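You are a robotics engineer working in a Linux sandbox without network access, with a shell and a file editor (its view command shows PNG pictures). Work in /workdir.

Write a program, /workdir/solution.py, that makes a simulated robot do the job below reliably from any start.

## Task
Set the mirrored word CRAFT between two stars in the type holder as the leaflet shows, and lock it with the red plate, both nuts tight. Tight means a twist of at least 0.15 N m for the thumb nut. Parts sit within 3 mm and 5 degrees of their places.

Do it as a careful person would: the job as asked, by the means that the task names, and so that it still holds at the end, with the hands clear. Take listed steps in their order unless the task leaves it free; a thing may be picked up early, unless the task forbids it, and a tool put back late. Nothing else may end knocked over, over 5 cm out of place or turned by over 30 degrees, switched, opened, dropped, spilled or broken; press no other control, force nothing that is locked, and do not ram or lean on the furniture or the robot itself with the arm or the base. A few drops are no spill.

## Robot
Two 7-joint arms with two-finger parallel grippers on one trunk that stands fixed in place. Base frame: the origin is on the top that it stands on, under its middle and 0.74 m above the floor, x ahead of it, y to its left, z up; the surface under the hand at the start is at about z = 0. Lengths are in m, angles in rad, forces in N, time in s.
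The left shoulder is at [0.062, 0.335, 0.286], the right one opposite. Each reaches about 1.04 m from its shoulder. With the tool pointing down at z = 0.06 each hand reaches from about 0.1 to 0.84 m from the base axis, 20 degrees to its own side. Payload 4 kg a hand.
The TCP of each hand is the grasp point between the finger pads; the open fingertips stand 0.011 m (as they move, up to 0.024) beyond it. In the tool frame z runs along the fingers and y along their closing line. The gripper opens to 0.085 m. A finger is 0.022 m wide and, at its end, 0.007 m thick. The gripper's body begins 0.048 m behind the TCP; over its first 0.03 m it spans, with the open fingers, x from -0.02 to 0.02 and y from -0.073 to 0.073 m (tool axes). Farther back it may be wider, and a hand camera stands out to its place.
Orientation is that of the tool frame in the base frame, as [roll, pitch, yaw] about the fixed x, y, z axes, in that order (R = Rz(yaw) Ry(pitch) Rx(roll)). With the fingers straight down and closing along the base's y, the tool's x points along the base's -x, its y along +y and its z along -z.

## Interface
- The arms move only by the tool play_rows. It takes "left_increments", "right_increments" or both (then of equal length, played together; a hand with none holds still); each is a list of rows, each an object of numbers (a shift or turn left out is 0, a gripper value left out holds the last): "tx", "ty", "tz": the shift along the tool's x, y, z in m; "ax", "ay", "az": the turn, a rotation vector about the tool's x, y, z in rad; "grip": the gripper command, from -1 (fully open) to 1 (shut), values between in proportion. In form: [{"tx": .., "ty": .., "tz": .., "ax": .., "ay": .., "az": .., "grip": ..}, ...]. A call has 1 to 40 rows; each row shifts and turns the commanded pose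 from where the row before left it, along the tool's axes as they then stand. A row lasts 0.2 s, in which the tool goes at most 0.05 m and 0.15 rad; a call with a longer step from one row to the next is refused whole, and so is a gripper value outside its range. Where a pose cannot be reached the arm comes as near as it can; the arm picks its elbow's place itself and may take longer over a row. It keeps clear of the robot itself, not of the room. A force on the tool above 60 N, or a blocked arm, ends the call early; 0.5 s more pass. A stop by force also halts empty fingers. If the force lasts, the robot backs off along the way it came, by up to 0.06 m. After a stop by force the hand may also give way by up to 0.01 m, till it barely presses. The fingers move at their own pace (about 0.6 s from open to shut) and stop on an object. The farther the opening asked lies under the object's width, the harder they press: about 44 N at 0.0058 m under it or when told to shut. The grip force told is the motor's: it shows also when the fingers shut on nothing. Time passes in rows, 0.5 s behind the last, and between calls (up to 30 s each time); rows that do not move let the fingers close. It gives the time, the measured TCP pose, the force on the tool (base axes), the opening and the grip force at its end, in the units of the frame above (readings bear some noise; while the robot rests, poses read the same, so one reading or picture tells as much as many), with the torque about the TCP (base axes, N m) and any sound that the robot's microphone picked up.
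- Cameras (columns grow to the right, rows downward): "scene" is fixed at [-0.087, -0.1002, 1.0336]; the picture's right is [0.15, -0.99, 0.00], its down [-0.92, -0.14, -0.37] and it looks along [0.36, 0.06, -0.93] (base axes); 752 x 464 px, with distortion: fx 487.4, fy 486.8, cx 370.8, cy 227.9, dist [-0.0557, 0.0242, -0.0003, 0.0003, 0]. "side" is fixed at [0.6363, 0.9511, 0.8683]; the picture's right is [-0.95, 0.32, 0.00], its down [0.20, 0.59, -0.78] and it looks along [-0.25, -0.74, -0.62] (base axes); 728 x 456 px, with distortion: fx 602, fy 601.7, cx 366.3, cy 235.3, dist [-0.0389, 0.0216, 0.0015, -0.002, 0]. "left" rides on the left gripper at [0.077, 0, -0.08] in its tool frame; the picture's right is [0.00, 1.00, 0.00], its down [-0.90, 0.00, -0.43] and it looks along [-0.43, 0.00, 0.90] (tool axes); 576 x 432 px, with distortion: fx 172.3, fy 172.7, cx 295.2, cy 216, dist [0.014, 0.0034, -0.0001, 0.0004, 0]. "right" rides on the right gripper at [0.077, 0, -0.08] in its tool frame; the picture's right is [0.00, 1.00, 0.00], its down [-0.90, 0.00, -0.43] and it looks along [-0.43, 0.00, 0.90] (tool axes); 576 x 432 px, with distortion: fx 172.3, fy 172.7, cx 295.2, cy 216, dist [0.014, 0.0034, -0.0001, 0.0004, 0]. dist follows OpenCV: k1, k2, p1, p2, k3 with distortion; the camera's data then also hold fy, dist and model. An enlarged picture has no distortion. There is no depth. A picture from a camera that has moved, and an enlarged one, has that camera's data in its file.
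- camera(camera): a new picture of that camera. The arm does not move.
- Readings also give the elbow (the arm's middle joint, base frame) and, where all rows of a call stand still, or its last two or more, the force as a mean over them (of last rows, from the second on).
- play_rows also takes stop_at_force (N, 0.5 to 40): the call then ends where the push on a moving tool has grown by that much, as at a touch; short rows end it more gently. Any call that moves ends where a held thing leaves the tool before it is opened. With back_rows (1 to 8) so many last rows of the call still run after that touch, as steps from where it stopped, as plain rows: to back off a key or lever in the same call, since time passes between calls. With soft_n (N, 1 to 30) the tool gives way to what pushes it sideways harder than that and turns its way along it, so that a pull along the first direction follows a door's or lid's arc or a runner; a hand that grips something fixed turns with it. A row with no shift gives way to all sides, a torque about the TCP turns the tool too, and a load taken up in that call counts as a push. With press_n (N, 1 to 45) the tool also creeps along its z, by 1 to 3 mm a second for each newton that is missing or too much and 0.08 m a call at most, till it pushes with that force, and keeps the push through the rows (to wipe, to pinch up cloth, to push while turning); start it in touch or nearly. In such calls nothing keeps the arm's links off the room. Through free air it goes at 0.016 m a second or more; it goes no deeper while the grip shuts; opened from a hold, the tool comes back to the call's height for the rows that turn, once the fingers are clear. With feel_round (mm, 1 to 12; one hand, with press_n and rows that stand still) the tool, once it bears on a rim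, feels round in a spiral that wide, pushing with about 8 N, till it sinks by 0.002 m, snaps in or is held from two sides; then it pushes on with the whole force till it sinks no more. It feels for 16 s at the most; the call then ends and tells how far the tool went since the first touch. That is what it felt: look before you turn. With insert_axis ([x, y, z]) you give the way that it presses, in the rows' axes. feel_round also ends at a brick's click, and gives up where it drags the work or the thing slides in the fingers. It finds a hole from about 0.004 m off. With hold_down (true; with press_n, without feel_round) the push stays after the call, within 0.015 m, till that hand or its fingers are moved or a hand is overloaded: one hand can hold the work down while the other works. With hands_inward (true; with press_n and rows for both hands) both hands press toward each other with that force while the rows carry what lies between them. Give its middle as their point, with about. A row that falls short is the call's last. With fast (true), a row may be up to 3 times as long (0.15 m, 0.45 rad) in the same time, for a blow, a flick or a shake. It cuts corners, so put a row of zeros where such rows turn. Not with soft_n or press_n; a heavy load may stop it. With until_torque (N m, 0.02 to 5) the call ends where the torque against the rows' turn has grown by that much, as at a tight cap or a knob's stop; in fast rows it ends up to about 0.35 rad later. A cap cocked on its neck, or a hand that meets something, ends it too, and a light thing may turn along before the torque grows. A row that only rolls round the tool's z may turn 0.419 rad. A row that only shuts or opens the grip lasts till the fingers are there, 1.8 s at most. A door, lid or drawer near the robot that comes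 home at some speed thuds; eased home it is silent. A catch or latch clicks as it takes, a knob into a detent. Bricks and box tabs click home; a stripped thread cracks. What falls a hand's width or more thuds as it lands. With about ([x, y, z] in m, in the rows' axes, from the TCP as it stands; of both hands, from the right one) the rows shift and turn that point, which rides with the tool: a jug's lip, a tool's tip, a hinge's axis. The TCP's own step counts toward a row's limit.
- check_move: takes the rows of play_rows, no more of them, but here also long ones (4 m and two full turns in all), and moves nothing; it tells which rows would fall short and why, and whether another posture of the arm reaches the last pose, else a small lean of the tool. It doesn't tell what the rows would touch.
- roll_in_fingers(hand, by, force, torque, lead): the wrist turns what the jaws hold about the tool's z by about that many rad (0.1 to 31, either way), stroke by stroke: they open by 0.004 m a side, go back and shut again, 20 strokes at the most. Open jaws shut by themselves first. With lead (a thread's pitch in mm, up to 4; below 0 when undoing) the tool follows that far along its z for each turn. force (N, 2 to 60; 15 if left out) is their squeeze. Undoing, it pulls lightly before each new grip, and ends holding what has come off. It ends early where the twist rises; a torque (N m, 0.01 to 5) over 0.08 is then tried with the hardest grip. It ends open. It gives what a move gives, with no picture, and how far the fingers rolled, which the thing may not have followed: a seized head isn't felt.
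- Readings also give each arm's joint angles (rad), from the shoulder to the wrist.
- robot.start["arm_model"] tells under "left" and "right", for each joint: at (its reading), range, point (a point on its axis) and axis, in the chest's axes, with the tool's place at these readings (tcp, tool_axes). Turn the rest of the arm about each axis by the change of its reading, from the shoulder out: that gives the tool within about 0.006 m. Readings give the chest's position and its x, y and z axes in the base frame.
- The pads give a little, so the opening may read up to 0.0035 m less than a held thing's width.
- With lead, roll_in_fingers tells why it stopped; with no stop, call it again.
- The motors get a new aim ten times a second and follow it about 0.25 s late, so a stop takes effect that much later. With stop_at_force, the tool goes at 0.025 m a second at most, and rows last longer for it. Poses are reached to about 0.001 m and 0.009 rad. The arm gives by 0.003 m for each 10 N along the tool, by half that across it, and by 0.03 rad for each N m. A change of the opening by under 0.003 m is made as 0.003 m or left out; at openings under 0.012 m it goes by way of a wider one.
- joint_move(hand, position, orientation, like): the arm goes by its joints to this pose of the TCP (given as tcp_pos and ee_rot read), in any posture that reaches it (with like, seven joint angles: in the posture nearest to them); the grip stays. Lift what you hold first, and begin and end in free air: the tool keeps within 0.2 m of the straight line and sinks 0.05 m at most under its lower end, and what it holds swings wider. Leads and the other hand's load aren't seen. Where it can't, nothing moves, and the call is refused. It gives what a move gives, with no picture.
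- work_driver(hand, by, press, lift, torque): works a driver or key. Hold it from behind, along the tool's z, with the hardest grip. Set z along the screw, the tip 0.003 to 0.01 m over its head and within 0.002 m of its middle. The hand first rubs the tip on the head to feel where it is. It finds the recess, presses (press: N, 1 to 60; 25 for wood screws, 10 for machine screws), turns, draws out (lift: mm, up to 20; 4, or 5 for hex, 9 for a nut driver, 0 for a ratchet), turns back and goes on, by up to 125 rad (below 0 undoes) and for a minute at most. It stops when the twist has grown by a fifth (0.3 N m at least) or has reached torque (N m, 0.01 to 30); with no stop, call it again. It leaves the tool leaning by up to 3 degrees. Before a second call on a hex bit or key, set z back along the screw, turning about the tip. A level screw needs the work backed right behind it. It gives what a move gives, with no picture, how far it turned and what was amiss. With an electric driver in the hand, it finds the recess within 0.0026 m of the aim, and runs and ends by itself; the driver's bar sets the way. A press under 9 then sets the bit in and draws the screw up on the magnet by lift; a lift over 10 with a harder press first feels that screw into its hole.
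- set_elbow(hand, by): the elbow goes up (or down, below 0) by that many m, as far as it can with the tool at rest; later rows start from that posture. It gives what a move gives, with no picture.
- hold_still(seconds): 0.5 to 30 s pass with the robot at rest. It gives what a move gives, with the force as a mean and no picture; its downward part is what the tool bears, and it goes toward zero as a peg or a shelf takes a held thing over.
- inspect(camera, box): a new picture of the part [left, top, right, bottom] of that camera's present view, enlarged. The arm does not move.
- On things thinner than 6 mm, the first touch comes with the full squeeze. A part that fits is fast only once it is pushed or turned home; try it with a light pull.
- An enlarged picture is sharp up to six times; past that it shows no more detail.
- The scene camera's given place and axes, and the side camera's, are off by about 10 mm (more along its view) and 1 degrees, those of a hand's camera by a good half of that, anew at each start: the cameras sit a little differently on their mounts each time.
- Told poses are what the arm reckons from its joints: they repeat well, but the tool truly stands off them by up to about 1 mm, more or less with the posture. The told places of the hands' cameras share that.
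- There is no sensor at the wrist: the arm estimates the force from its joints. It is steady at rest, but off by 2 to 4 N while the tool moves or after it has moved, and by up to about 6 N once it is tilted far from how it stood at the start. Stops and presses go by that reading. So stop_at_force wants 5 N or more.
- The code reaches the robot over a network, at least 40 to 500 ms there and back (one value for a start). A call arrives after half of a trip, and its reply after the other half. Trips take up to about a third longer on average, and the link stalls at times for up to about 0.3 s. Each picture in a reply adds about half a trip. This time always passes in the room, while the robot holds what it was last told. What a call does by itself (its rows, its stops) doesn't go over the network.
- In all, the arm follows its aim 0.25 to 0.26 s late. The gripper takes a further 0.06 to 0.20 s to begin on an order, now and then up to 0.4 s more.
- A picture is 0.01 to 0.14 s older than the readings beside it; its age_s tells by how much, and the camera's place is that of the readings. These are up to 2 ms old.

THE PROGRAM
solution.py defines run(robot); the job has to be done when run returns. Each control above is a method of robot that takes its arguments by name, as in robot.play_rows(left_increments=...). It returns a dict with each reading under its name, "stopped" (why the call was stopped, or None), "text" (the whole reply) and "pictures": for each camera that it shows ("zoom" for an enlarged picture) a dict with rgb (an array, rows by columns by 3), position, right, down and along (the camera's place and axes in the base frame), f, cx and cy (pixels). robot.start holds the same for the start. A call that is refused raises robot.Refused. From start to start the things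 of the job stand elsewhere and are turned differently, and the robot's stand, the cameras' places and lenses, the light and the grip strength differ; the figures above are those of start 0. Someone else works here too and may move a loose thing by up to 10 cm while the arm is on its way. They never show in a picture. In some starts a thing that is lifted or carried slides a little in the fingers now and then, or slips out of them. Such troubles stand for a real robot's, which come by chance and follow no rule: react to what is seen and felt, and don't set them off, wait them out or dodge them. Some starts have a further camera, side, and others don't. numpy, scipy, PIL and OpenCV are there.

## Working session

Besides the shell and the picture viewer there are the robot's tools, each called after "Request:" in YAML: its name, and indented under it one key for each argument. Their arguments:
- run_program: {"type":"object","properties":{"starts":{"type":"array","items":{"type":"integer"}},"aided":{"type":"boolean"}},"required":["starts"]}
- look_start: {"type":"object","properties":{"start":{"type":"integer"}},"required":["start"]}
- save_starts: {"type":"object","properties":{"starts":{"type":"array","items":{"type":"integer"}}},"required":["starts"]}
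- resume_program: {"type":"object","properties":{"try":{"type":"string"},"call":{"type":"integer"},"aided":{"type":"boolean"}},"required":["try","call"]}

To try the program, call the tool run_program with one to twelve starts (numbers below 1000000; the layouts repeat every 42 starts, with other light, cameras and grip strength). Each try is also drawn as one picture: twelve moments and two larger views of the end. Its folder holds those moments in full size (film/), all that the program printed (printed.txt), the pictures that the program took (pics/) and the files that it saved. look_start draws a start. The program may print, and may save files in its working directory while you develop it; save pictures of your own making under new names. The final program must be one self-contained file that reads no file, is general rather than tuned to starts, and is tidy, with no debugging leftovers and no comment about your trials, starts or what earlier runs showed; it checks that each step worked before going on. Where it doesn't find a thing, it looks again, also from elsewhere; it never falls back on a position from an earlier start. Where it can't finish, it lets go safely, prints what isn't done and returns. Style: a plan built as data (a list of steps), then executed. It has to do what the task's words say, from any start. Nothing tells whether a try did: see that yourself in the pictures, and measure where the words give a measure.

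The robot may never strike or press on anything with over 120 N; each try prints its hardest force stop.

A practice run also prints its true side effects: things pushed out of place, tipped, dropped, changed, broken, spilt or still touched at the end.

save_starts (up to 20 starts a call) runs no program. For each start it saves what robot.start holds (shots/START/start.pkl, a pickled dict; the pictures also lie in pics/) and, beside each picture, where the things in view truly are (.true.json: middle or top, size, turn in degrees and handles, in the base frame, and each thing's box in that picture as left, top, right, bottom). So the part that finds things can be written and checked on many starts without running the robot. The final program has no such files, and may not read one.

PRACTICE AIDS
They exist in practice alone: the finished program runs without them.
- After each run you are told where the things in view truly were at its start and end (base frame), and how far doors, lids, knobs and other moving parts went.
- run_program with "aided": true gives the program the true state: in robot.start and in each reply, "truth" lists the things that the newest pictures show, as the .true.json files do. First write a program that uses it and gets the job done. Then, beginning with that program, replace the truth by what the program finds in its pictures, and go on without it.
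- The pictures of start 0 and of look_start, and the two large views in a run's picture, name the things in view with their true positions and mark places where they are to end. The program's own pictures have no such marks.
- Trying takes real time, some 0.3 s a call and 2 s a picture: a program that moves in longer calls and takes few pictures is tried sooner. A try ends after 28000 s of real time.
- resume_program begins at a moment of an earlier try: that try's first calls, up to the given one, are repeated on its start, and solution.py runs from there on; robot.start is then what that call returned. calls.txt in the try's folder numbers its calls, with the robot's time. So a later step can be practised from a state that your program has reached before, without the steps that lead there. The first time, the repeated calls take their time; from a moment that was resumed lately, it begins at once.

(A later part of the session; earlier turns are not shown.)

```bash
cd /workdir/dev && cat p3_cell.py
```

```text
# ---------------------------------------------------------------- knowing where things are

SURVEY_HEIGHT = 0.32
CALIBRATION_VIEWS = ((0, 0.04, 0, 0.2), (-1.5, 0.04, 0.04, 0.085), (0, 0.077, 0, 0.08), (0, 0, 0, 0.075),
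                     (1.5, 0.04, -0.04, 0.085))     # the tool's turn, and the block ahead of, beside and below it
FLAT = (0.003, 0.003, 0.0005, 0.002, 0.002, 0.1)        # how far a fit may move a thing that stands on the table
LEVEL = (0.003, 0.003, 0.0015, 0.002, 0.002, 0.1)       # ... a long one, whose size tells its height
ASKEW = (0.003, 0.003, 0.004, 0.05, 0.05, 0.1)          # ... one that may stand on something else
ROUGHLY = (0.005, 0.005, 0.008, 0.01, 0.01, 0.05)       # ... one seen from afar
UNSURE = (0.01, 0.01, 0.012, 0.015, 0.015, 0.1)         # ... one seen by a camera that is not calibrated
SEATED = (0.003, 0.003, 0, 0, 0, 0.1)                   # ... one that stands in the holder
GRIPPED = (0.002, 0.0003, 0.0001, 0.002, 0.003, 0.01)   # ... one between the fingers
SLIPPED = (0.003, 0.0003, 0.003, 0.002, 0.05, 0.01)     # ... one that has slid between them
NEEDED = Counter([HOLDER, PLATE, NUT, NUT, *(BLOCKS[glyph] for glyph in WORD)])


@dataclass(eq=False)
class Thing:
    model: Model
    pose: np.ndarray
    seat: np.ndarray = None     # its pose in the holder's frame, once it has been put there
    astray: bool = False        # whether it has to be found anew
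    fallen: bool = False        # whether it lies on its side or on something else
    in_sight: bool = False      # whether the last look at the holder showed it in its seat
    tight: bool = False

    def solids(self):
        return [solid.at(self.pose) for solid in self.model.solids]

    def surroundings(self, margin):
        """Corners of a box round a small thing, for aiming a camera."""
        return replace(self.model.solids[0], radius=margin).at(self.pose).corners()


def solids_of(things):
    return [solid for thing in things for solid in thing.solids()]


def distance(pose, solids):
    return min((solid.distance(pose[:3, 3]) for solid in solids), default=np.inf)


def small_places(view):
    """Where there seem to be blocks, nuts or other small things."""
    places = [place for model, least in ((SPOT, 0.4), (NUT, 0.5))
              for place in spots(view, model, upright(view.pose, 0), 0.6, least)]
    return [place for place in places if view.shows(raised(place, 0.015)[:3, 3]).all()]


def has_colour(view, thing):
    """Whether the view shows the thing's colour at its place."""
    inside = view.without(thing.solids()).clear < view.clear
    return thing.model.tint is not None and (view.tinted(thing.model)[inside] > 0).mean() > 0.15


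def gold_overlap(view, model, pose):
    """How far the gold on and round a block's face coincides with its glyph (at most 1)."""
    x, y = np.meshgrid(np.arange(-14, 14.1, 0.5), np.arange(-11, 11.1, 0.5))
    face = carry(pose, np.dstack([x, y, np.full_like(x, GLYPH_TOP)]) * MM)
    tone, seen = view.read(tones(view.rgb, GILT[2]), view.pixels(face))
    lines = [np.int32(np.round(np.add(line, (14, 11)) * 2)) for line in GLYPHS[model.name]]
    glyph = cv2.fillPoly(np.zeros(x.shape, np.uint8), lines, 1) > 0
    gold = tone > np.median(tone[glyph]) - 0.25
    return (gold & glyph & seen).sum() / max(((gold | glyph) & seen).sum(), 1)


def identify(view, place, reach, spread):
    """(merit, thing) for each kind of small thing that the view may show within reach of the place."""
    for model in SMALL[1:]:
        score, pose = search(view, model, upright(place, 0), reach, 0.001)
        if score < 0.6:
            continue
        if model is BLOCKS["*"]:
            corners = np.vstack([replace(solid, radius=-0.0015).corners() for solid in model.solids])
            pose = min(turned(pose, 2 * np.pi, 2 * np.pi / 5), key=lambda pose: view.paleness(carry(pose, corners)))
        pose, support, _ = fit([view], model.edges, pose, freedom(model, spread), 0.005 if model is NUT else 0.002)
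        if score + support > 1.3:
            overlap = 0.8 if model is NUT else gold_overlap(view, model, pose)
            yield score + support + 3 * overlap, Thing(model, upright(pose, 0))


def settled(pose):
    """The pose, laid flat on the table if it is all but that."""
    return upright(pose, 0) if pose[2, 3] < 0.003 and tilt(pose) < 0.08 else pose


def freedom(model, spread):
    """The spread for a fit, with no turn about z for a round thing."""
    return np.multiply(spread, (1, 1, 1, 1, 1, model.repeat > 0))


def face_edges(model):
    """The edges that still show when a block has neighbours."""
    return model.edges[model.edges[:, 13] == 0]


class Cell:
    """The robot and what it knows of the things round it."""

    def __init__(self, robot):
        self.robot = robot
        self.readings = dict(robot.start)
        self.arms = [Arm(self, "left"), Arm(self, "right")]
        self.active = None
        self.things = []
        self.lost = {}          # for each kind of thing that has gone missing, where it was last
        self.fresh = False      # whether it has looked round since the last setback

    def all(self, model):
        return [thing for thing in self.things if thing.model is model and not thing.astray]

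    def one(self, model):
        return next(iter(self.all(model)), None)

    def loose(self, model):
        return [thing for thing in self.all(model) if thing.seat is None]

    def seated(self):
        return [thing for thing in self.things if thing.seat is not None]

    def missing(self):
        return [model for model, count in NEEDED.items() if len(self.all(model)) < count]

    def shift_away(self, thing):
        """Have the thing moved to a clear spot; blocks that were set after it have to come out, too."""
        later = [other for other in self.seated() if thing.seat is not None and thing.model.name in BLOCKS
                 and other.seat[0, 3] > thing.seat[0, 3] and other.model.name in BLOCKS]
        for other in (thing, *later):
            other.seat, other.fallen = None, True

    def lose(self, thing):
        """Give up the thing's place as unknown."""
        self.shift_away(thing)
        self.things.remove(thing)
        self.lost[thing.model] = upright(thing.pose, 0)

    def other(self, arm):
        return self.arms[arm is self.arms[0]]

    def fixtures(self, arm):
        """What stays where it is, each solid with the berth that it is to be given."""
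        fixed = [(solid, 0.025) for solid in (*TRUNK, arm.column)]
        for leaflet in self.all(LEAFLET):
            fixed += [(solid, 0.03) for solid in leaflet.solids()] + [(WALL.at(leaflet.pose), 0.05)]
        return fixed

    def obstacles(self, arm, ignore=(), other_parked=False):
        other = self.other(arm)
        things = [thing for thing in self.things if thing not in (arm.load, *ignore) and thing.model is not LEAFLET]
        return (self.fixtures(arm) + [(solid, 0.008) for solid in solids_of(things)]
                + [(solid, 0.05) for solid in other.solids(self.parking(other) if other_parked else None)])

    def parking(self, arm):
        """A posture out of the other arm's way and well clear of the wall."""
        postures = np.array([(radius, bearing * arm.outward, height, 0, 0, 0) for bearing in (0.9, 0.6, 0.3, 0, -0.3)
                             for radius, height in ((0.36, 0.2), (0.41, 0.33), (0.3, 0.13))])
        solids, berths = zip(*self.fixtures(arm))
        room = (arm.slack(postures, solids, hand_balls(FULL_OPENING))[1] / berths).min(1)
        return postures[np.argmax(np.minimum(room, 1.5))]

    def is_parked(self, arm):
        return near(arm.pose, arm.pose_at(self.parking(arm)), 0.02, 0.06)

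    def park(self, arm):
        if not self.is_parked(arm):
            arm.travel(arm.pose_at(self.parking(arm)))

    def use(self, arm):
        """Make room for the arm, and have its camera ready for measuring."""
        self.park(self.other(arm))
        self.active = arm
        if not arm.calibrated:
            self.calibrate(arm)

    # -- finding

    def drop_spots(self, thing):
        """Forget the spots that have turned out to be this thing."""
        self.things = [other for other in self.things
                       if other.model is not SPOT or distance(raised(other.pose, 0.01), thing.solids()) > 0.015]

    def note(self, model, pose):
        """Record where one of the large things is; what is seated in the holder goes with it."""
        large = Thing(model, pose)
        self.drop_spots(large)
        self.things = [thing for thing in self.things if thing.model is not model] + [large]
        for thing in self.seated() if model is HOLDER else ():
            thing.pose = pose @ thing.seat

    def holder_look(self):
        """The holder's model with what is seated in it painted on; plate and glyphs stand in for covered edges."""
        seated = sorted(self.seated(), key=lambda thing: thing.model is not PLATE)
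        layers = [([carry(thing.seat, np.c_[line, np.zeros(len(line))] * MM)[:, :2] / MM for line in lines], colour)
                  for thing in seated for lines, colour in thing.model.paint]
        look = replace(HOLDER, paint=HOLDER.paint + layers, window=(60, 30 if layers else HOLDER_TOP, 384, 84))
        if seated and seated[0].model is PLATE:
            flanks = HOLDER.edges[np.abs(HOLDER.edges[:, 1]) > 0.027]
            outline = PLATE.edges[(np.abs(PLATE.edges[:, :2]) > (0.1, 0.02)).any(1)]
            glyphs = [moved(face_edges(thing.model), thing.seat) for thing in seated if thing.model.name in BLOCKS]
            look.edges = np.vstack([flanks, moved(outline, seated[0].seat), *glyphs])
        return look

    def all_views(self):
        """A new view from each camera, with the hands left out."""
        for name in sorted({"scene", "side"} & set(self.robot.start["pictures"])):
            view = View(self.robot.camera(camera=name)["pictures"][name])
            yield view.without(solid for arm in self.arms for solid in arm.solids()[3:])
        for arm in self.arms:
            yield arm.look().without(self.other(arm).solids())

    def find_leaflet(self, view):
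        """Seek the leaflet, which stands ahead of the robot or to one side and faces the work."""
        stands = [turn(z=angle) @ shift(y=distance) for angle in np.radians(np.arange(-200, 21, 10))
                  for distance in np.arange(0.25, 0.8, 0.1)]
        score, pose = best_match(view, LEAFLET, stands, np.array([0.75, 0.12]), 0.008)
        for _ in range(2):
            score, pose = best_match(view, LEAFLET, turned(pose, 0.21, 0.03), 0.03, 0.004)
        return score, pose

    def in_work_area(self, points):
        in_reach = [np.linalg.norm(points[..., :2] - arm.shoulder[:2], axis=-1) < 1.02 for arm in self.arms]
        before_wall = [WALL.at(leaflet.pose).distance(points) > 0.04 for leaflet in self.all(LEAFLET)]
        return np.all([in_reach[0] | in_reach[1], points[..., 0] > -0.08, *before_wall], axis=0)

    def find_large(self, arm, view, model, height):
        """Seek the holder or the plate in a wide view, and make sure of it in an enlarged one."""
        for _ in range(2):
            score, pose = search(view, model, upright(view.pose, height), 0.55, 0.005)
            whole = [replace(solid, radius=0.02).at(pose) for solid in model.solids]
            close = arm.look(np.vstack([solid.corners() for solid in whole])) if score > 0.55 else None
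            if close is None:
                return None
            score, pose = search(close, model, pose, 0.02, 0.003, span=0.3)
            pose, support, _ = fit([close], model.edges, pose, ROUGHLY, 0.006)
            if score > 0.6 and support > 0.55:
                return upright(pose, height)
            view = view.without(whole)

    def table_view(self, arm):
        """A wide view from the hand, cut down to the table; the leaflet's place is improved from it."""
        view = arm.look().without(TRUNK[:3] + [arm.column] + self.other(arm).solids())
        score, pose = self.find_leaflet(view)
        if score > (0.6 if self.all(LEAFLET) else 0.42):
            self.note(LEAFLET, pose)
        return view.without(solids_of(self.all(LEAFLET))).within(self.in_work_area)

    def scan(self, arm):
        """Take in all that the arm's camera sees from where it is."""
        view = self.table_view(arm)
        for model, height in ((PLATE, REST_TOP * MM), (HOLDER, 0)):
            if not self.all(model):
                pose = self.find_large(arm, view, self.holder_look() if model is HOLDER else model, height)
                if pose is not None:
                    self.note(model, pose)
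            view = view.without(solids_of(self.loose(model)))
        if self.all(PLATE) and not self.all(REST):
            self.note(REST, upright(self.one(PLATE).pose, 0))
        if self.seated() and not self.all(HOLDER):
            return
        view = view.without(solids_of(self.all(REST) + self.seated()))
        for thing in [thing for model in SMALL for thing in self.loose(model) if thing is not arm.load]:
            if view.shows(thing.surroundings(0.01)).all() and not has_colour(view, thing):
                self.lose(thing)
        for place in small_places(view.without(solids_of(thing for thing in self.things if thing.fallen))):
            if distance(place, solids_of(self.things)) > 0.01:
                self.add(self.recognise(arm, place))

    def add(self, thing):
        """Record a small thing that has been recognised, unless its place is taken by a known one."""
        if thing.model is not SPOT:
            self.drop_spots(thing)
        if distance(thing.pose, solids_of(self.things)) > (0.03 if thing.model is SPOT else 0.004):
            self.things.append(thing)

    def recognise(self, arm, place, reach=0.026, expected=None):
        """The small thing that stands about there, other than known neighbours; a mere spot if it is of no known kind."""
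        spot = Thing(SPOT, upright(place, 0))
        view = arm.look(spot.surroundings(0.015))
        tops = [cuboid((-7, 7), (-8, 8), [thing.model.window[1]] * 2).at(thing.pose)
                for model in SMALL[1:] for thing in self.all(model) if thing not in (expected, arm.load)]
        options = identify(view.without(tops), place, reach, FLAT if arm.calibrated else UNSURE) if view else ()
        return max(options, key=first, default=(0, spot))[1]

    def can_look_from(self, arm, pose):
        return arm.strain([pose], self.obstacles(arm, other_parked=True), hand_balls(FULL_OPENING)) < np.inf

    def viewpoints(self, arms):
        """Arms and poses from which, taken together, the whole table is seen."""
        for x, y, spin in ((0.44, 0.17, 1.6), (0.58, 0.1, 1.6), (0.3, 0, 0), (0.42, 0.02, -1.4), (0.47, 0.36, 0)):
            for arm in arms:
                pose = tool_pose(x, y * arm.outward, SURVEY_HEIGHT, spin * arm.outward)
                if self.can_look_from(arm, pose):
                    yield arm, pose

    def views_round(self, place, height):
        """An arm, and poses from which its camera sees a place from all round and, at the last, from above."""
        choices = []
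        for arm in self.arms:
            obstacles, balls = self.obstacles(arm, other_parked=True), hand_balls(0.04)
            poses = []
            for angle, radius in [(k * np.pi / 3, 0.14) for k in range(6)] + [(0, 0)]:
                eye = shift(*place[:2, 3], height) @ turn(z=angle) @ shift(radius)
                tools = [eye @ turn(z=spin) @ shift(-CAMERA[0, 3]) @ DOWN for spin in (-1.9, -1.35, -0.8, 0.8, 1.35, 1.9)]
                cost, tool = min(((arm.strain([tool], obstacles, balls) + abs(arm.posture(tool)[3]), tool)
                                  for tool in tools), key=first)
                poses += [tool] if cost < np.inf else []
            choices.append((len(poses) + 2.5 * (arm is self.active), arm, poses))
        return max(choices, key=first)[1:]

    def survey(self, enough, viewpoints):
        """Look round with the hands, from one place after another; tells whether enough became known."""
        for arm, pose in viewpoints:
            self.use(arm)
            arm.travel(pose)
            self.scan(arm)
            if enough():
                return True
        return False

    def lookalikes(self, model, margin):
        """The known things that have the model's colour."""
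        return [replace(solid, radius=margin) for thing in self.things if thing.model.tint is model.tint
                for solid in thing.solids()]

    def seek(self, model):
        """Find a thing that has been dropped or moved by its colour, first near where it was last."""
        last, tried = self.lost[model], []
        arm, poses = self.views_round(last, 0.2)
        for arm, pose in chain(((arm, pose) for pose in poses[::-2]), self.viewpoints(self.arms)):
            self.use(arm)
            arm.travel(pose)
            places = patches(self.table_view(arm), model, self.lookalikes(model, 0.003))
            for place in sorted(places, key=lambda place: apart(place, last))[:3]:
                if all(apart(place, other) > 0.02 for other in tried):
                    tried.append(place)
                    self.size_up(model, place)
                    if model not in self.missing():
                        return
        raise Setback(f"the {model.name} cannot be found")

    def size_up(self, model, place):
        """Go round what has the model's colour at that place and record it, however it lies."""
        arm, poses = self.views_round(place, 0.2 if model is PLATE else 0.125)
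        self.use(arm)
        box, views = Solid(raised(place, 0.02), np.array([model.radius()] * 2 + [0]), 0.025).corners(), []
        for pose in poses:
            arm.travel(pose)
            view = arm.look(box)
            views += [view.without(TRUNK[:3] + [arm.column] + solids_of(self.all(LEAFLET)))] if view else []
        solids = [solid.at(thing.pose) for thing in self.things if thing.model not in (SPOT, LEAFLET)
                  for solid in thing.model.shape()]
        solids = [TABLE_TOP] + [solid for solid in solids if distance(place, [solid]) < model.radius() + 0.08]
        pose, merit = fit_silhouette(views, model, place, self.lookalikes(model, 0.001), solids) if views else (place, 0)
        thing = Thing(model, settled(pose), fallen=model is not PLATE or tilt(pose) > 0.2)
        if model is not PLATE and pose[2, 3] < 0.003 and tilt(pose) < 0.15:
            standing = self.recognise(arm, pose, 0.008)
            thing = thing if standing.model is SPOT else standing
        if merit > 0.55 or (thing.model is not PLATE and not thing.fallen):
            self.drop_spots(thing)
            self.things.append(thing)

    # -- measuring

    def calibration_poses(self, arm, place):
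        """(strain, pose) for views of a place from high and low, and from several sides."""
        obstacles, balls = self.obstacles(arm, other_parked=True), hand_balls(FULL_OPENING)
        facing = shift(*place[:3, 3]) @ turn(z=arm.posture(place @ DOWN)[1])
        for spin, ahead, aside, z in CALIBRATION_VIEWS:
            poses = {extra: facing @ turn(z=spin + extra) @ shift(-ahead, aside, z) @ DOWN
                     for extra in (0, -0.6, 0.6, -1.2, 1.2)}
            yield min(((arm.strain([pose], obstacles, balls) + abs(extra), pose) for extra, pose in poses.items()),
                      key=first)

    def calibration_block(self, arm):
        """A block that the arm can look at from all sides: one that is known, or else one that it finds."""
        def by_ease(things):
            costs = [sum(map(first, self.calibration_poses(arm, thing.pose))) + apart(thing.pose, arm.pose)
                     for thing in things]
            return [things[k] for k in np.argsort(costs) if costs[k] < np.inf]

        for thing in by_ease([thing for thing in self.things if thing.model.name in BLOCKS and not thing.fallen]):
            return thing
        for _, pose in self.viewpoints([arm]):
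            arm.travel(pose)
            for spot in by_ease([Thing(SPOT, place) for place in small_places(self.table_view(arm))]):
                thing = self.recognise(arm, spot.pose)
                if thing.model.name in BLOCKS:
                    return thing
        raise Setback(f"the {arm.side} hand finds no block to calibrate its camera on")

    def calibrate(self, arm):
        """Find how the camera truly sits on the hand, from several views of one block."""
        thing, marks, step = self.calibration_block(arm), [], np.zeros(9)

        def block(step):
            return thing.pose @ nudge([*step[6:8], 0, 0, 0, step[8]])

        def misses(step):
            return [m.misses(block(step), m.view.told @ nudge(step[:6])) for m in marks]

        for k in range(len(CALIBRATION_VIEWS)):
            arm.travel(list(self.calibration_poses(arm, block(step)))[k][1])
            view = arm.look(Thing(thing.model, block(step)).surroundings(0.015))
            score, guess = search(view, thing.model, block(step), 0.025, 0.001, span=0.6)
            _, support, seen = fit([view], face_edges(thing.model), guess, UNSURE)
            if score < 0.5 or support < 0.6:
                if thing in self.loose(thing.model):
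                    self.lose(thing)
                raise Setback(f"block {thing.model.name} is no longer where it was")
            marks += seen
            for tolerance in (0.01, 0.001, 0.0002):
                step = least_misses(lambda change: np.concatenate(misses(change)),
                                    np.array([0.008] * 3 + [0.012] * 3 + [0.02, 0.02, 0.1]), tolerance, step)
            arm.correction = nudge(step[:6])
        if agreement(marks, misses(step)) < 0.75:
            raise Setback("the views for calibrating the camera do not agree")
        arm.calibrated = True

    def close_ups(self, arm, pose, stretches, past_load=True):
        """Enlarged views of stretches (mm) along the holder or the plate."""
        boxes = (cuboid(stretch, (-32, 32), (0, 12)).at(pose).corners() for stretch in stretches)
        return [view for view in (arm.look(box, past_load) for box in boxes) if view is not None]

    def measure_plate(self, arm):
        """Measure the plate where it lies loose."""
        plate = self.one(PLATE)
        score, pose = search(arm.look(), PLATE, plate.pose, 0.03, 0.002, span=0.6)
        views = self.close_ups(arm, pose, ((-125, -20), (20, 125))) if score > 0.6 else []
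        fits = [fit(views, PLATE.edges, pose, ASKEW, 0.005)] if views else []
        if not fits or fits[0][1] < 0.5:
            self.lose(plate)
            raise Setback("the plate is no longer where it was")
        plate.pose = settled(fits[0][0])

    def measure_holder(self, arm):
        """Measure the holder and all that is seated in it; tells whether it was about where it was thought to be."""
        holder = self.one(HOLDER)
        views = self.close_ups(arm, raised(holder.pose, HOLDER_TOP * MM), ((-126, -45), (-40, 40), (45, 126)))
        edges, fits = self.holder_look().edges, [(0, 0, None, None)]
        standing = [thing for thing in self.seated() if thing.model is not PLATE]
        covering = [thing for thing in standing if thing.model is NUT or self.loose(PLATE) == self.all(PLATE)]
        for along, span in ((0, 0.0015), (0, 0.005), (-0.006, 0.005), (0.006, 0.005)) if views else ():
            start = holder.pose @ shift(along)
            covered = [solid.at(start @ thing.seat) for thing in covering for solid in thing.model.solids]
            pose, support, _ = fit([view.without(covered) for view in views], edges, start, LEVEL, span)
            seats = [self.fit_seated(thing, upright(pose, 0), views) for thing in standing]
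            fits.append((support + max(map(first, seats), default=support), support, upright(pose, 0), seats))
            if fits[-1][0] > 1.5:
                break
        _, support, pose, seats = max(fits, key=first)
        if support < 0.45:
            holder.astray = True
            return False
        for thing, (support, seat, _) in zip(standing, seats):
            thing.in_sight = support > (0.35 if thing.model is NUT else 0.5)
            thing.seat = seat if thing.in_sight else thing.seat
        self.note(HOLDER, pose)
        for thing, (_, _, exposed) in zip(standing, seats):
            if exposed and not thing.in_sight and thing.model is not NUT and thing in covering:
                self.lose(thing)
                raise Setback(f"block {thing.model.name} has left its place in the holder")
        return True

    def fit_seated(self, thing, holder, views):
        """How well a seated thing shows in the holder at that pose, its seat as seen, and whether it is in plain view."""
        covered = [solid.at(holder @ nut.seat) for nut in self.seated() if nut.model is NUT and nut is not thing
                   for solid in nut.model.solids]
        views = [view.without(covered) for view in views]
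        edges = face_edges(thing.model)
        pose, support, marks = fit(views, edges, holder @ thing.seat, freedom(thing.model, SEATED))
        return support, inverse(holder) @ pose, sum(len(m.sought) for m in marks) > 0.4 * len(edges)

    def measure_load(self, arm):
        """Measure how the load sits between the fingers."""
        load = arm.load
        if load.model is PLATE:
            views, guess = self.close_ups(arm, load.pose, ((-125, -20), (20, 125)), past_load=False), load.pose
        else:
            views = [arm.look(load.surroundings(0.006), past_load=False)]
            guess = search(views[0], load.model, load.pose, 0.008, 0.001, span=0.01)[1]
        fits = []
        for start, spread, span in ((load.pose, GRIPPED, 0.0012), (load.pose, SLIPPED, 0.003), (guess, SLIPPED, 0.005)):
            fits.append(fit(views, load.model.edges, start, freedom(load.model, spread), span)[:2])
            if fits[-1][1] > 0.75:
                break
        pose, support = max(fits, key=lambda f: f[1])
        if support < 0.5:
            raise Setback(f"the {load.model.name} cannot be made out in the fingers")
        load.pose, arm.hold = pose, inverse(arm.pose) @ pose
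```

```bash
cd /workdir/dev && sed -n 1,320p p4_job.py
```

```text
# ---------------------------------------------------------------- handling things

ATTEMPTS = 10           # for each step
HOVER = 0.05            # how high the underside of a load travels over the table
TOUCH = 8               # the force (N) that ends a guarded move
TIGHT = 0.16            # the twist (N m) that a nut has to resist
FINGER_ROOM = 0.012     # how much wider than a thing the fingers come down round it
LEANS = np.radians([0, 8, 16, 24, 32, 40, 48, 56, -8, -16, -24, -32])
ROUND_NUT = 0.033       # the opening at which the fingers swing freely round a nut
RETRIES = [shift(x * MM, y * MM) for x, y in ((0, 0), (0, 0), (0, 0.8), (0, -0.8), (0.8, 0), (-0.8, 0))]
LOOSELY = (0.0008, 0.0008, 0.001, 0.012, 0.012, 0.012)
CLOSELY = (0.0005, 0.0004, 0.001, 0.008, 0.008, 0.008)


@dataclass
class Grip:
    """A way to hold a thing."""
    pose: np.ndarray    # of the tool, in the thing's frame
    width: float
    final: bool         # whether the thing can be put in its place from this grip
    cost: float


def grip_at(width, tips, yaw, lean, final, along=0, aside=0):
    """A grip with the lowest corner of the fingertips at a given height (mm) on the thing."""
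    height = tips + 8 * np.cos(lean) + 11 * abs(np.sin(lean))
    pose = tool_pose(along * MM, aside * MM, height * MM, yaw, lean) @ shift(z=0.008 - fingertip(width * MM))
    return Grip(pose, width * MM, final, 2 * abs(lean) + 3 * (not final) + tips / 3 + abs(along) / 100)


def grips_for(model):
    """The grips on a thing that stands upright."""
    if model is PLATE:
        rail = (PLATE_WIDTH - WINDOW_WIDTH) / 2
        return [grip_at(PLATE_WIDTH - 2 * abs(aside), tips, yaw, lean, lean < 0.3 and not aside, along, aside)
                for yaw in (0, np.pi) for lean in LEANS[:4] for tips in (1.2, 3.2) for along in (0, -25, 25, -50, 50)
                for aside in (0, (PLATE_WIDTH - rail) / 2, (rail - PLATE_WIDTH) / 2)]
    if model is NUT:
        return [grip_at(NUT_WIDTH, 3, yaw, lean, lean == 0) for yaw in np.arange(12) * np.pi / 6 for lean in LEANS]
    width = BLOCK_WIDTH[model.name]
    clear_of_neighbour = (22 - width) / 2 + 1
    return ([grip_at(BLOCK_BODY, 12, yaw, 0, True, clear_of_neighbour) for yaw in (0, np.pi)]
            + [grip_at(width if k % 2 else BLOCK_BODY, 11, k * np.pi / 2, lean, False)
               for k in range(4) for lean in LEANS])


def resting(model, pose):
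    """The pose, turned as it is, with the thing's lowest corner on the table at the origin."""
    pose = shift(*-pose[:3, 3]) @ pose
    return raised(pose, -min(solid.at(pose).corners()[:, 2].min() for solid in model.shape()))


def rightings(model, grip):
    """The poses in which a thing can be set down from a grip with the hand off the table, the most upright first."""
    ideal = np.clip(np.arctan2(grip.pose[2, 0], 0.01 - grip.pose[2, 2]), LEANS.min(), LEANS.max())
    balls = hand_balls(grip.width)
    for lean in sorted({ideal, *LEANS}, key=lambda lean: abs(lean - ideal)):
        pose = resting(model, tool_pose(0, 0, 0, 0, lean) @ inverse(grip.pose))
        if (carry(pose @ grip.pose, balls[:, :3])[:, 2] - balls[:, 3]).min() > 0.001:
            yield pose


def pinch(points):
    """How pads that close along y, with their tips at the origin, meet the points: middle, width and firmness."""
    x, y, z = points[(np.abs(points[:, 0]) < 0.0125) & (points[:, 2] < 0.0015)].T
    on_pad = (np.abs(x) < 0.0095) & (z < -0.0015) & (z > -0.024)
    if not on_pad.any():
        return 0, 0, 0
    contacts = [np.c_[x, z][on_pad & (side * y > (side * y).max() - 0.0008)] for side in (-1, 1)]
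    count = min(map(len, contacts))
    facing = count and np.linalg.norm(contacts[0].mean(0) - contacts[1].mean(0)) < 0.25 * np.ptp(y)
    return (y.min() + y.max()) / 2, np.ptp(y), np.sqrt(count) * facing


def any_grips(thing):
    """The grips on a thing however it lies: wherever two opposite faces or edges of it meet the pads."""
    shape = [solid.at(thing.pose) for solid in thing.model.shape()]
    bodies = [shape] + [[rail] for rail in shape if rail.half.max() > 0.1]
    lines = {(np.arctan2(-x, y), slope) for x, y, z in thing.pose[:3, :3].T for slope in (0, np.arcsin(z))
             if abs(slope) < 0.65 and abs(z) < 0.95}
    for points in (np.vstack([solid.surface(0.002) for solid in body]) for body in bodies):
        for (yaw, slope), flip, lean in product(lines, (0, np.pi), LEANS):
            frame = shift(*points.mean(0)) @ turn(z=yaw) @ turn(x=slope) @ tool_pose(0, 0, 0, flip, lean)
            local = carry(inverse(frame), points)
            for along, depth in product(np.arange(-12, 13, 4) * MM, np.arange(-9, 10, 2) * MM):
                middle, width, firmness = pinch(local - (along, 0, depth))
                if firmness > 2 and width + FINGER_ROOM < FULL_OPENING:
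                    tool = frame @ shift(along, middle, depth - fingertip(width))
                    yield Grip(inverse(thing.pose) @ tool, width, False, 0.5 * abs(lean) + abs(slope) + 12 / firmness)


def hovering(tool, height=HOVER):
    """The pose drawn back along the fingers till it is about that much higher."""
    return tool @ shift(z=-height / max(-tool[2, 2], 0.7))


def overviews(cell, tool, model):
    """Poses, turned like the tool, from which the holder is in view past a load of that kind."""
    middle = upright(cell.one(HOLDER).pose, 0.14)
    lean = cell.arms[0].posture(tool)[4]
    level = tool_pose(*middle[:3, 3], heading(tool @ DOWN))
    offsets = [shift(y=side * 0.065) for side in (-1, 1)] if model is PLATE else [shift(-0.042)]
    return [level @ offset @ turn(y=lean) for offset in offsets]


def best_overview(cell, arm, tool, model, obstacles, balls):
    return min(((arm.strain([pose], obstacles, balls), pose) for pose in overviews(cell, tool, model)),
               key=first)


def picking_strain(cell, arm, thing, pose, grip, ignore=()):
    """How awkward it is to come down round the thing at that pose, close on it and lift it."""
    tool = pose @ grip.pose
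    obstacles = cell.obstacles(arm, [thing, *ignore], other_parked=True) + [(TABLE_TOP, 0.001)]
    balls = np.vstack([hand_balls(grip.width + FINGER_ROOM), hand_balls(grip.width)])
    strain = arm.strain([hovering(tool, height) for height in (0, HOVER / 4, HOVER / 2, HOVER)], obstacles, balls)
    if strain == np.inf:
        return strain
    return max(strain, arm.strain([hovering(tool)], obstacles, arm.balls(grip.width, thing, inverse(grip.pose))))


def placing_strain(cell, arm, thing, grip, seat):
    tool = cell.one(HOLDER).pose @ seat @ grip.pose
    obstacles = cell.obstacles(arm, cell.things, other_parked=True)
    balls = arm.balls(grip.width, thing, inverse(grip.pose))
    return (arm.strain([tool, raised(tool, HOVER)], obstacles, balls)
            + 0.5 * best_overview(cell, arm, tool, thing.model, obstacles, balls)[0])


def direct_options(cell, thing, pose, seats):
    """(cost, arm, grip, seat) for each way to take the thing from the pose straight to its place."""
    for arm in cell.arms:
        placings = {}
        for grip in (grip for grip in grips_for(thing.model) if grip.final):
            cost = picking_strain(cell, arm, thing, pose, grip) + grip.cost + 0.6 * (arm is not cell.active)
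            for seat in seats if cost < np.inf else []:
                key = (seat @ grip.pose).round(4).tobytes()
                if key not in placings:
                    placings[key] = placing_strain(cell, arm, thing, grip, seat)
                if placings[key] < np.inf:
                    yield cost + placings[key], arm, grip, seat


def free_spots(cell, arm, thing, grip):
    """(cost, pose) for clear places on the table where the arm can set the thing down, the nearest first."""
    solids = solids_of(other for other in cell.things if other is not thing) + TRUNK
    outline, room = load_balls(thing.model.solids[0])[:, :3], 0.035 if thing.model is PLATE else 0.06
    places = [shift(x, y) for x in np.arange(0.18, 0.64, 0.03) for y in np.arange(-0.27, 0.28, 0.03)]
    places = sorted((place for place in places if distance(place, solids) > room), key=lambda place: apart(place, thing.pose))
    for lying, place, yaw in product(rightings(thing.model, grip), places, np.arange(8) * np.pi / 4):
        pose = place @ turn(z=yaw) @ lying
        if min(solid.distance(carry(pose, outline)).min() for solid in solids) > room:
            strain = picking_strain(cell, arm, thing, pose, grip)
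            if strain < np.inf:
                yield strain + 3 * apart(place, thing.pose) + 4 * tilt(lying), pose


def best_rescue(cell, thing, ignore=()):
    """(cost, thing, arm, grip) for the best way to take up a fallen thing so that it can be stood up."""
    nearby = [solid for solid in solids_of(other for other in cell.things if other not in (thing, *ignore))
              if distance(thing.pose, [solid]) < 0.1]
    options = []
    for grip in any_grips(thing):
        balls = hand_balls(grip.width + FINGER_ROOM)
        centres = carry(thing.pose @ grip.pose, balls[:, :3])
        if all((solid.distance(centres) > balls[:, 3]).all() for solid in (TABLE_TOP, *nearby)):
            cost = grip.cost + 4 * tilt(next(rightings(thing.model, grip), DOWN))
            options += [(cost + 0.6 * (arm is not cell.active), arm, grip) for arm in cell.arms]
    best = np.inf, thing, None, None
    for cost, arm, grip in sorted(options, key=first):
        if cost < best[0]:
            cost += picking_strain(cell, arm, thing, thing.pose, grip, ignore)
            best = min(best, (cost, thing, arm, grip), key=first)
    return best


def choose(cell, model, seats):
    """The best way on for a loose thing of this kind: (thing, arm, grip, goal).

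    The goal is one of the seats, or, if the grip is not a final one, a spot from where a final one works.
    """
    options = [(cost, thing, arm, grip, seat) for thing in cell.loose(model)
               for cost, arm, grip, seat in direct_options(cell, thing, thing.pose, seats)]
    if not options:
        picks = [(picking_strain(cell, arm, thing, thing.pose, grip) + grip.cost, thing, arm, grip)
                 for thing in cell.loose(model) for arm in cell.arms for grip in grips_for(model)]
        for cost, thing, arm, grip in sorted(picks, key=first)[:4]:
            for strain, pose in islice(free_spots(cell, arm, thing, grip), 400) if cost < np.inf else ():
                onward = min((option[0] for option in direct_options(cell, thing, pose, seats)), default=np.inf)
                if onward < np.inf:
                    options.append((cost + strain + onward, thing, arm, replace(grip, final=False), pose))
                    if strain + onward < 1.5:
                        break
            if options:
                break
    if not options:
        cell.shift_away(cell.loose(model)[0])
        raise Setback(f"no way is found to bring the {model.name} to its place")
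    return min(options, key=first)[1:]


def approach(cell, arm, thing, grip):
    """Hover over the thing and measure it; tells whether it lies as it was thought to."""
    expected = thing.pose
    arm.grip(grip.width + FINGER_ROOM)
    arm.travel(hovering(expected @ grip.pose))
    if thing.model is PLATE:
        cell.measure_plate(arm)
    else:
        found = cell.recognise(arm, expected, expected=thing)
        if found.model is not thing.model:
            cell.lose(thing)
            raise Setback(f"the {thing.model.name} is no longer where it was")
        thing.pose = found.pose if thing.model is not NUT else shift(*found.pose[:3, 3] - expected[:3, 3]) @ expected
    return near(thing.pose, expected, 0.015, 0.2)


def descend(arm, tool, name):
    """Bring the open fingers down round a thing."""
    if apart(arm.pose, hovering(tool)) > 0.03:
        arm.travel(hovering(tool))
    arm.straight(hovering(tool, 0.024))
    arm.settle(hovering(tool, 0.024), LOOSELY)
    if arm.straight(tool, 0.004, stop_at_force=TOUCH) and not near(arm.pose, tool, 0.002, 0.03):
        raise arm.failure(tool, f"met something on its way down to the {name}")


def take(cell, arm, thing, grip):
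    try:
        descend(arm, thing.pose @ grip.pose, thing.model.name)
        arm.grip(0)
        if not (0.003 if thing.fallen else grip.width - 0.0045) < arm.opening < grip.width + 0.003:
            raise arm.failure(arm.pose, f"did not close its fingers on the {thing.model.name}")
    except Setback:
        cell.lose(thing)
        raise
    hold = inverse(arm.pose) @ thing.pose
    arm.load, arm.hold = thing, shift(y=-(hold @ grip.pose)[1, 3]) @ hold
    top = hovering(arm.aim)
    if thing.fallen or thing.model is PLATE:
        arm.straight(raised(arm.aim, 0.014), 0.01)
    arm.straight(top, 0.01)


def release(arm):
    arm.load = None
    arm.grip(min(arm.opening + FINGER_ROOM, FULL_OPENING))
    arm.straight(hovering(arm.aim))


def put_down(cell, arm, pose):
    """Set the load down on the table; if it cannot be stood up, how it comes to lie has to be seen anew."""
    thing, tool = arm.load, pose @ inverse(arm.hold)
    arm.travel(hovering(tool))
    if not arm.straight(raised(tool, 0.008), 0.004, stop_at_force=TOUCH):
        arm.straight(raised(tool, -0.002), 0.001, stop_at_force=TOUCH)
    thing.pose, thing.fallen = upright(thing.pose, 0), False
    if tilt(pose) > 0.45:
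        cell.lose(thing)
    release(arm)


def put_aside(cell, arm):
    load = arm.load
    places = islice(free_spots(cell, arm, load, Grip(inverse(arm.hold), arm.opening, False, 0)), 100)
    right_here = shift(*load.pose[:2, 3]) @ resting(load.model, load.pose)
    put_down(cell, arm, min(places, key=first, default=(0, right_here))[1])


def fetch(cell, model, seats):
    """Get a thing of this kind into a grip from which it can be seated.  Gives the arm and the seat."""
    for _ in range(6):
        thing, arm, grip, goal = choose(cell, model, seats)
        cell.use(arm)
        if approach(cell, arm, thing, grip):
            take(cell, arm, thing, grip)
            if grip.final:
                return arm, goal
            put_down(cell, arm, goal)
    raise Setback(f"the {model.name} cannot be got hold of")


def view_holder(cell, arm, tool):
    """Measure the holder from over it, with the tool turned about as given."""
    for _ in range(3):
        balls = arm.balls(arm.opening, arm.load, arm.hold)
        arm.travel(best_overview(cell, arm, tool, arm.load and arm.load.model, cell.obstacles(arm), balls)[1])
        if cell.measure_holder(arm):
            return
        if not cell.survey(lambda: cell.all(HOLDER), cell.viewpoints([arm])):
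            break
    raise Setback("the holder is no longer where it was")


def lower_onto(cell, arm, seat, mouth):
    """Bring the load down into its seat; mouth is how high over that it is still free.  Gives the height left."""
    def goal(height):
        return raised(cell.one(HOLDER).pose @ seat @ inverse(arm.hold), height)

    above = HOVER - seat[2, 3]
    arm.travel(goal(above))
    arm.settle(goal(above), LOOSELY)
    if not arm.straight(goal(mouth), 0.004, stop_at_force=TOUCH):
        arm.settle(goal(mouth), CLOSELY)
        arm.straight(goal(0), 0.0015, stop_at_force=TOUCH)
    return arm.pose[2, 3] - goal(0)[2, 3]


def leave_seated(cell, arm, seat):
    """Let the load go in its seat."""
    thing = arm.load
    thing.seat, thing.pose = seat, cell.one(HOLDER).pose @ seat
    release(arm)
    return thing


def sits_well(thing, seat):
    miss = np.abs(step_between(seat, thing.seat))
```

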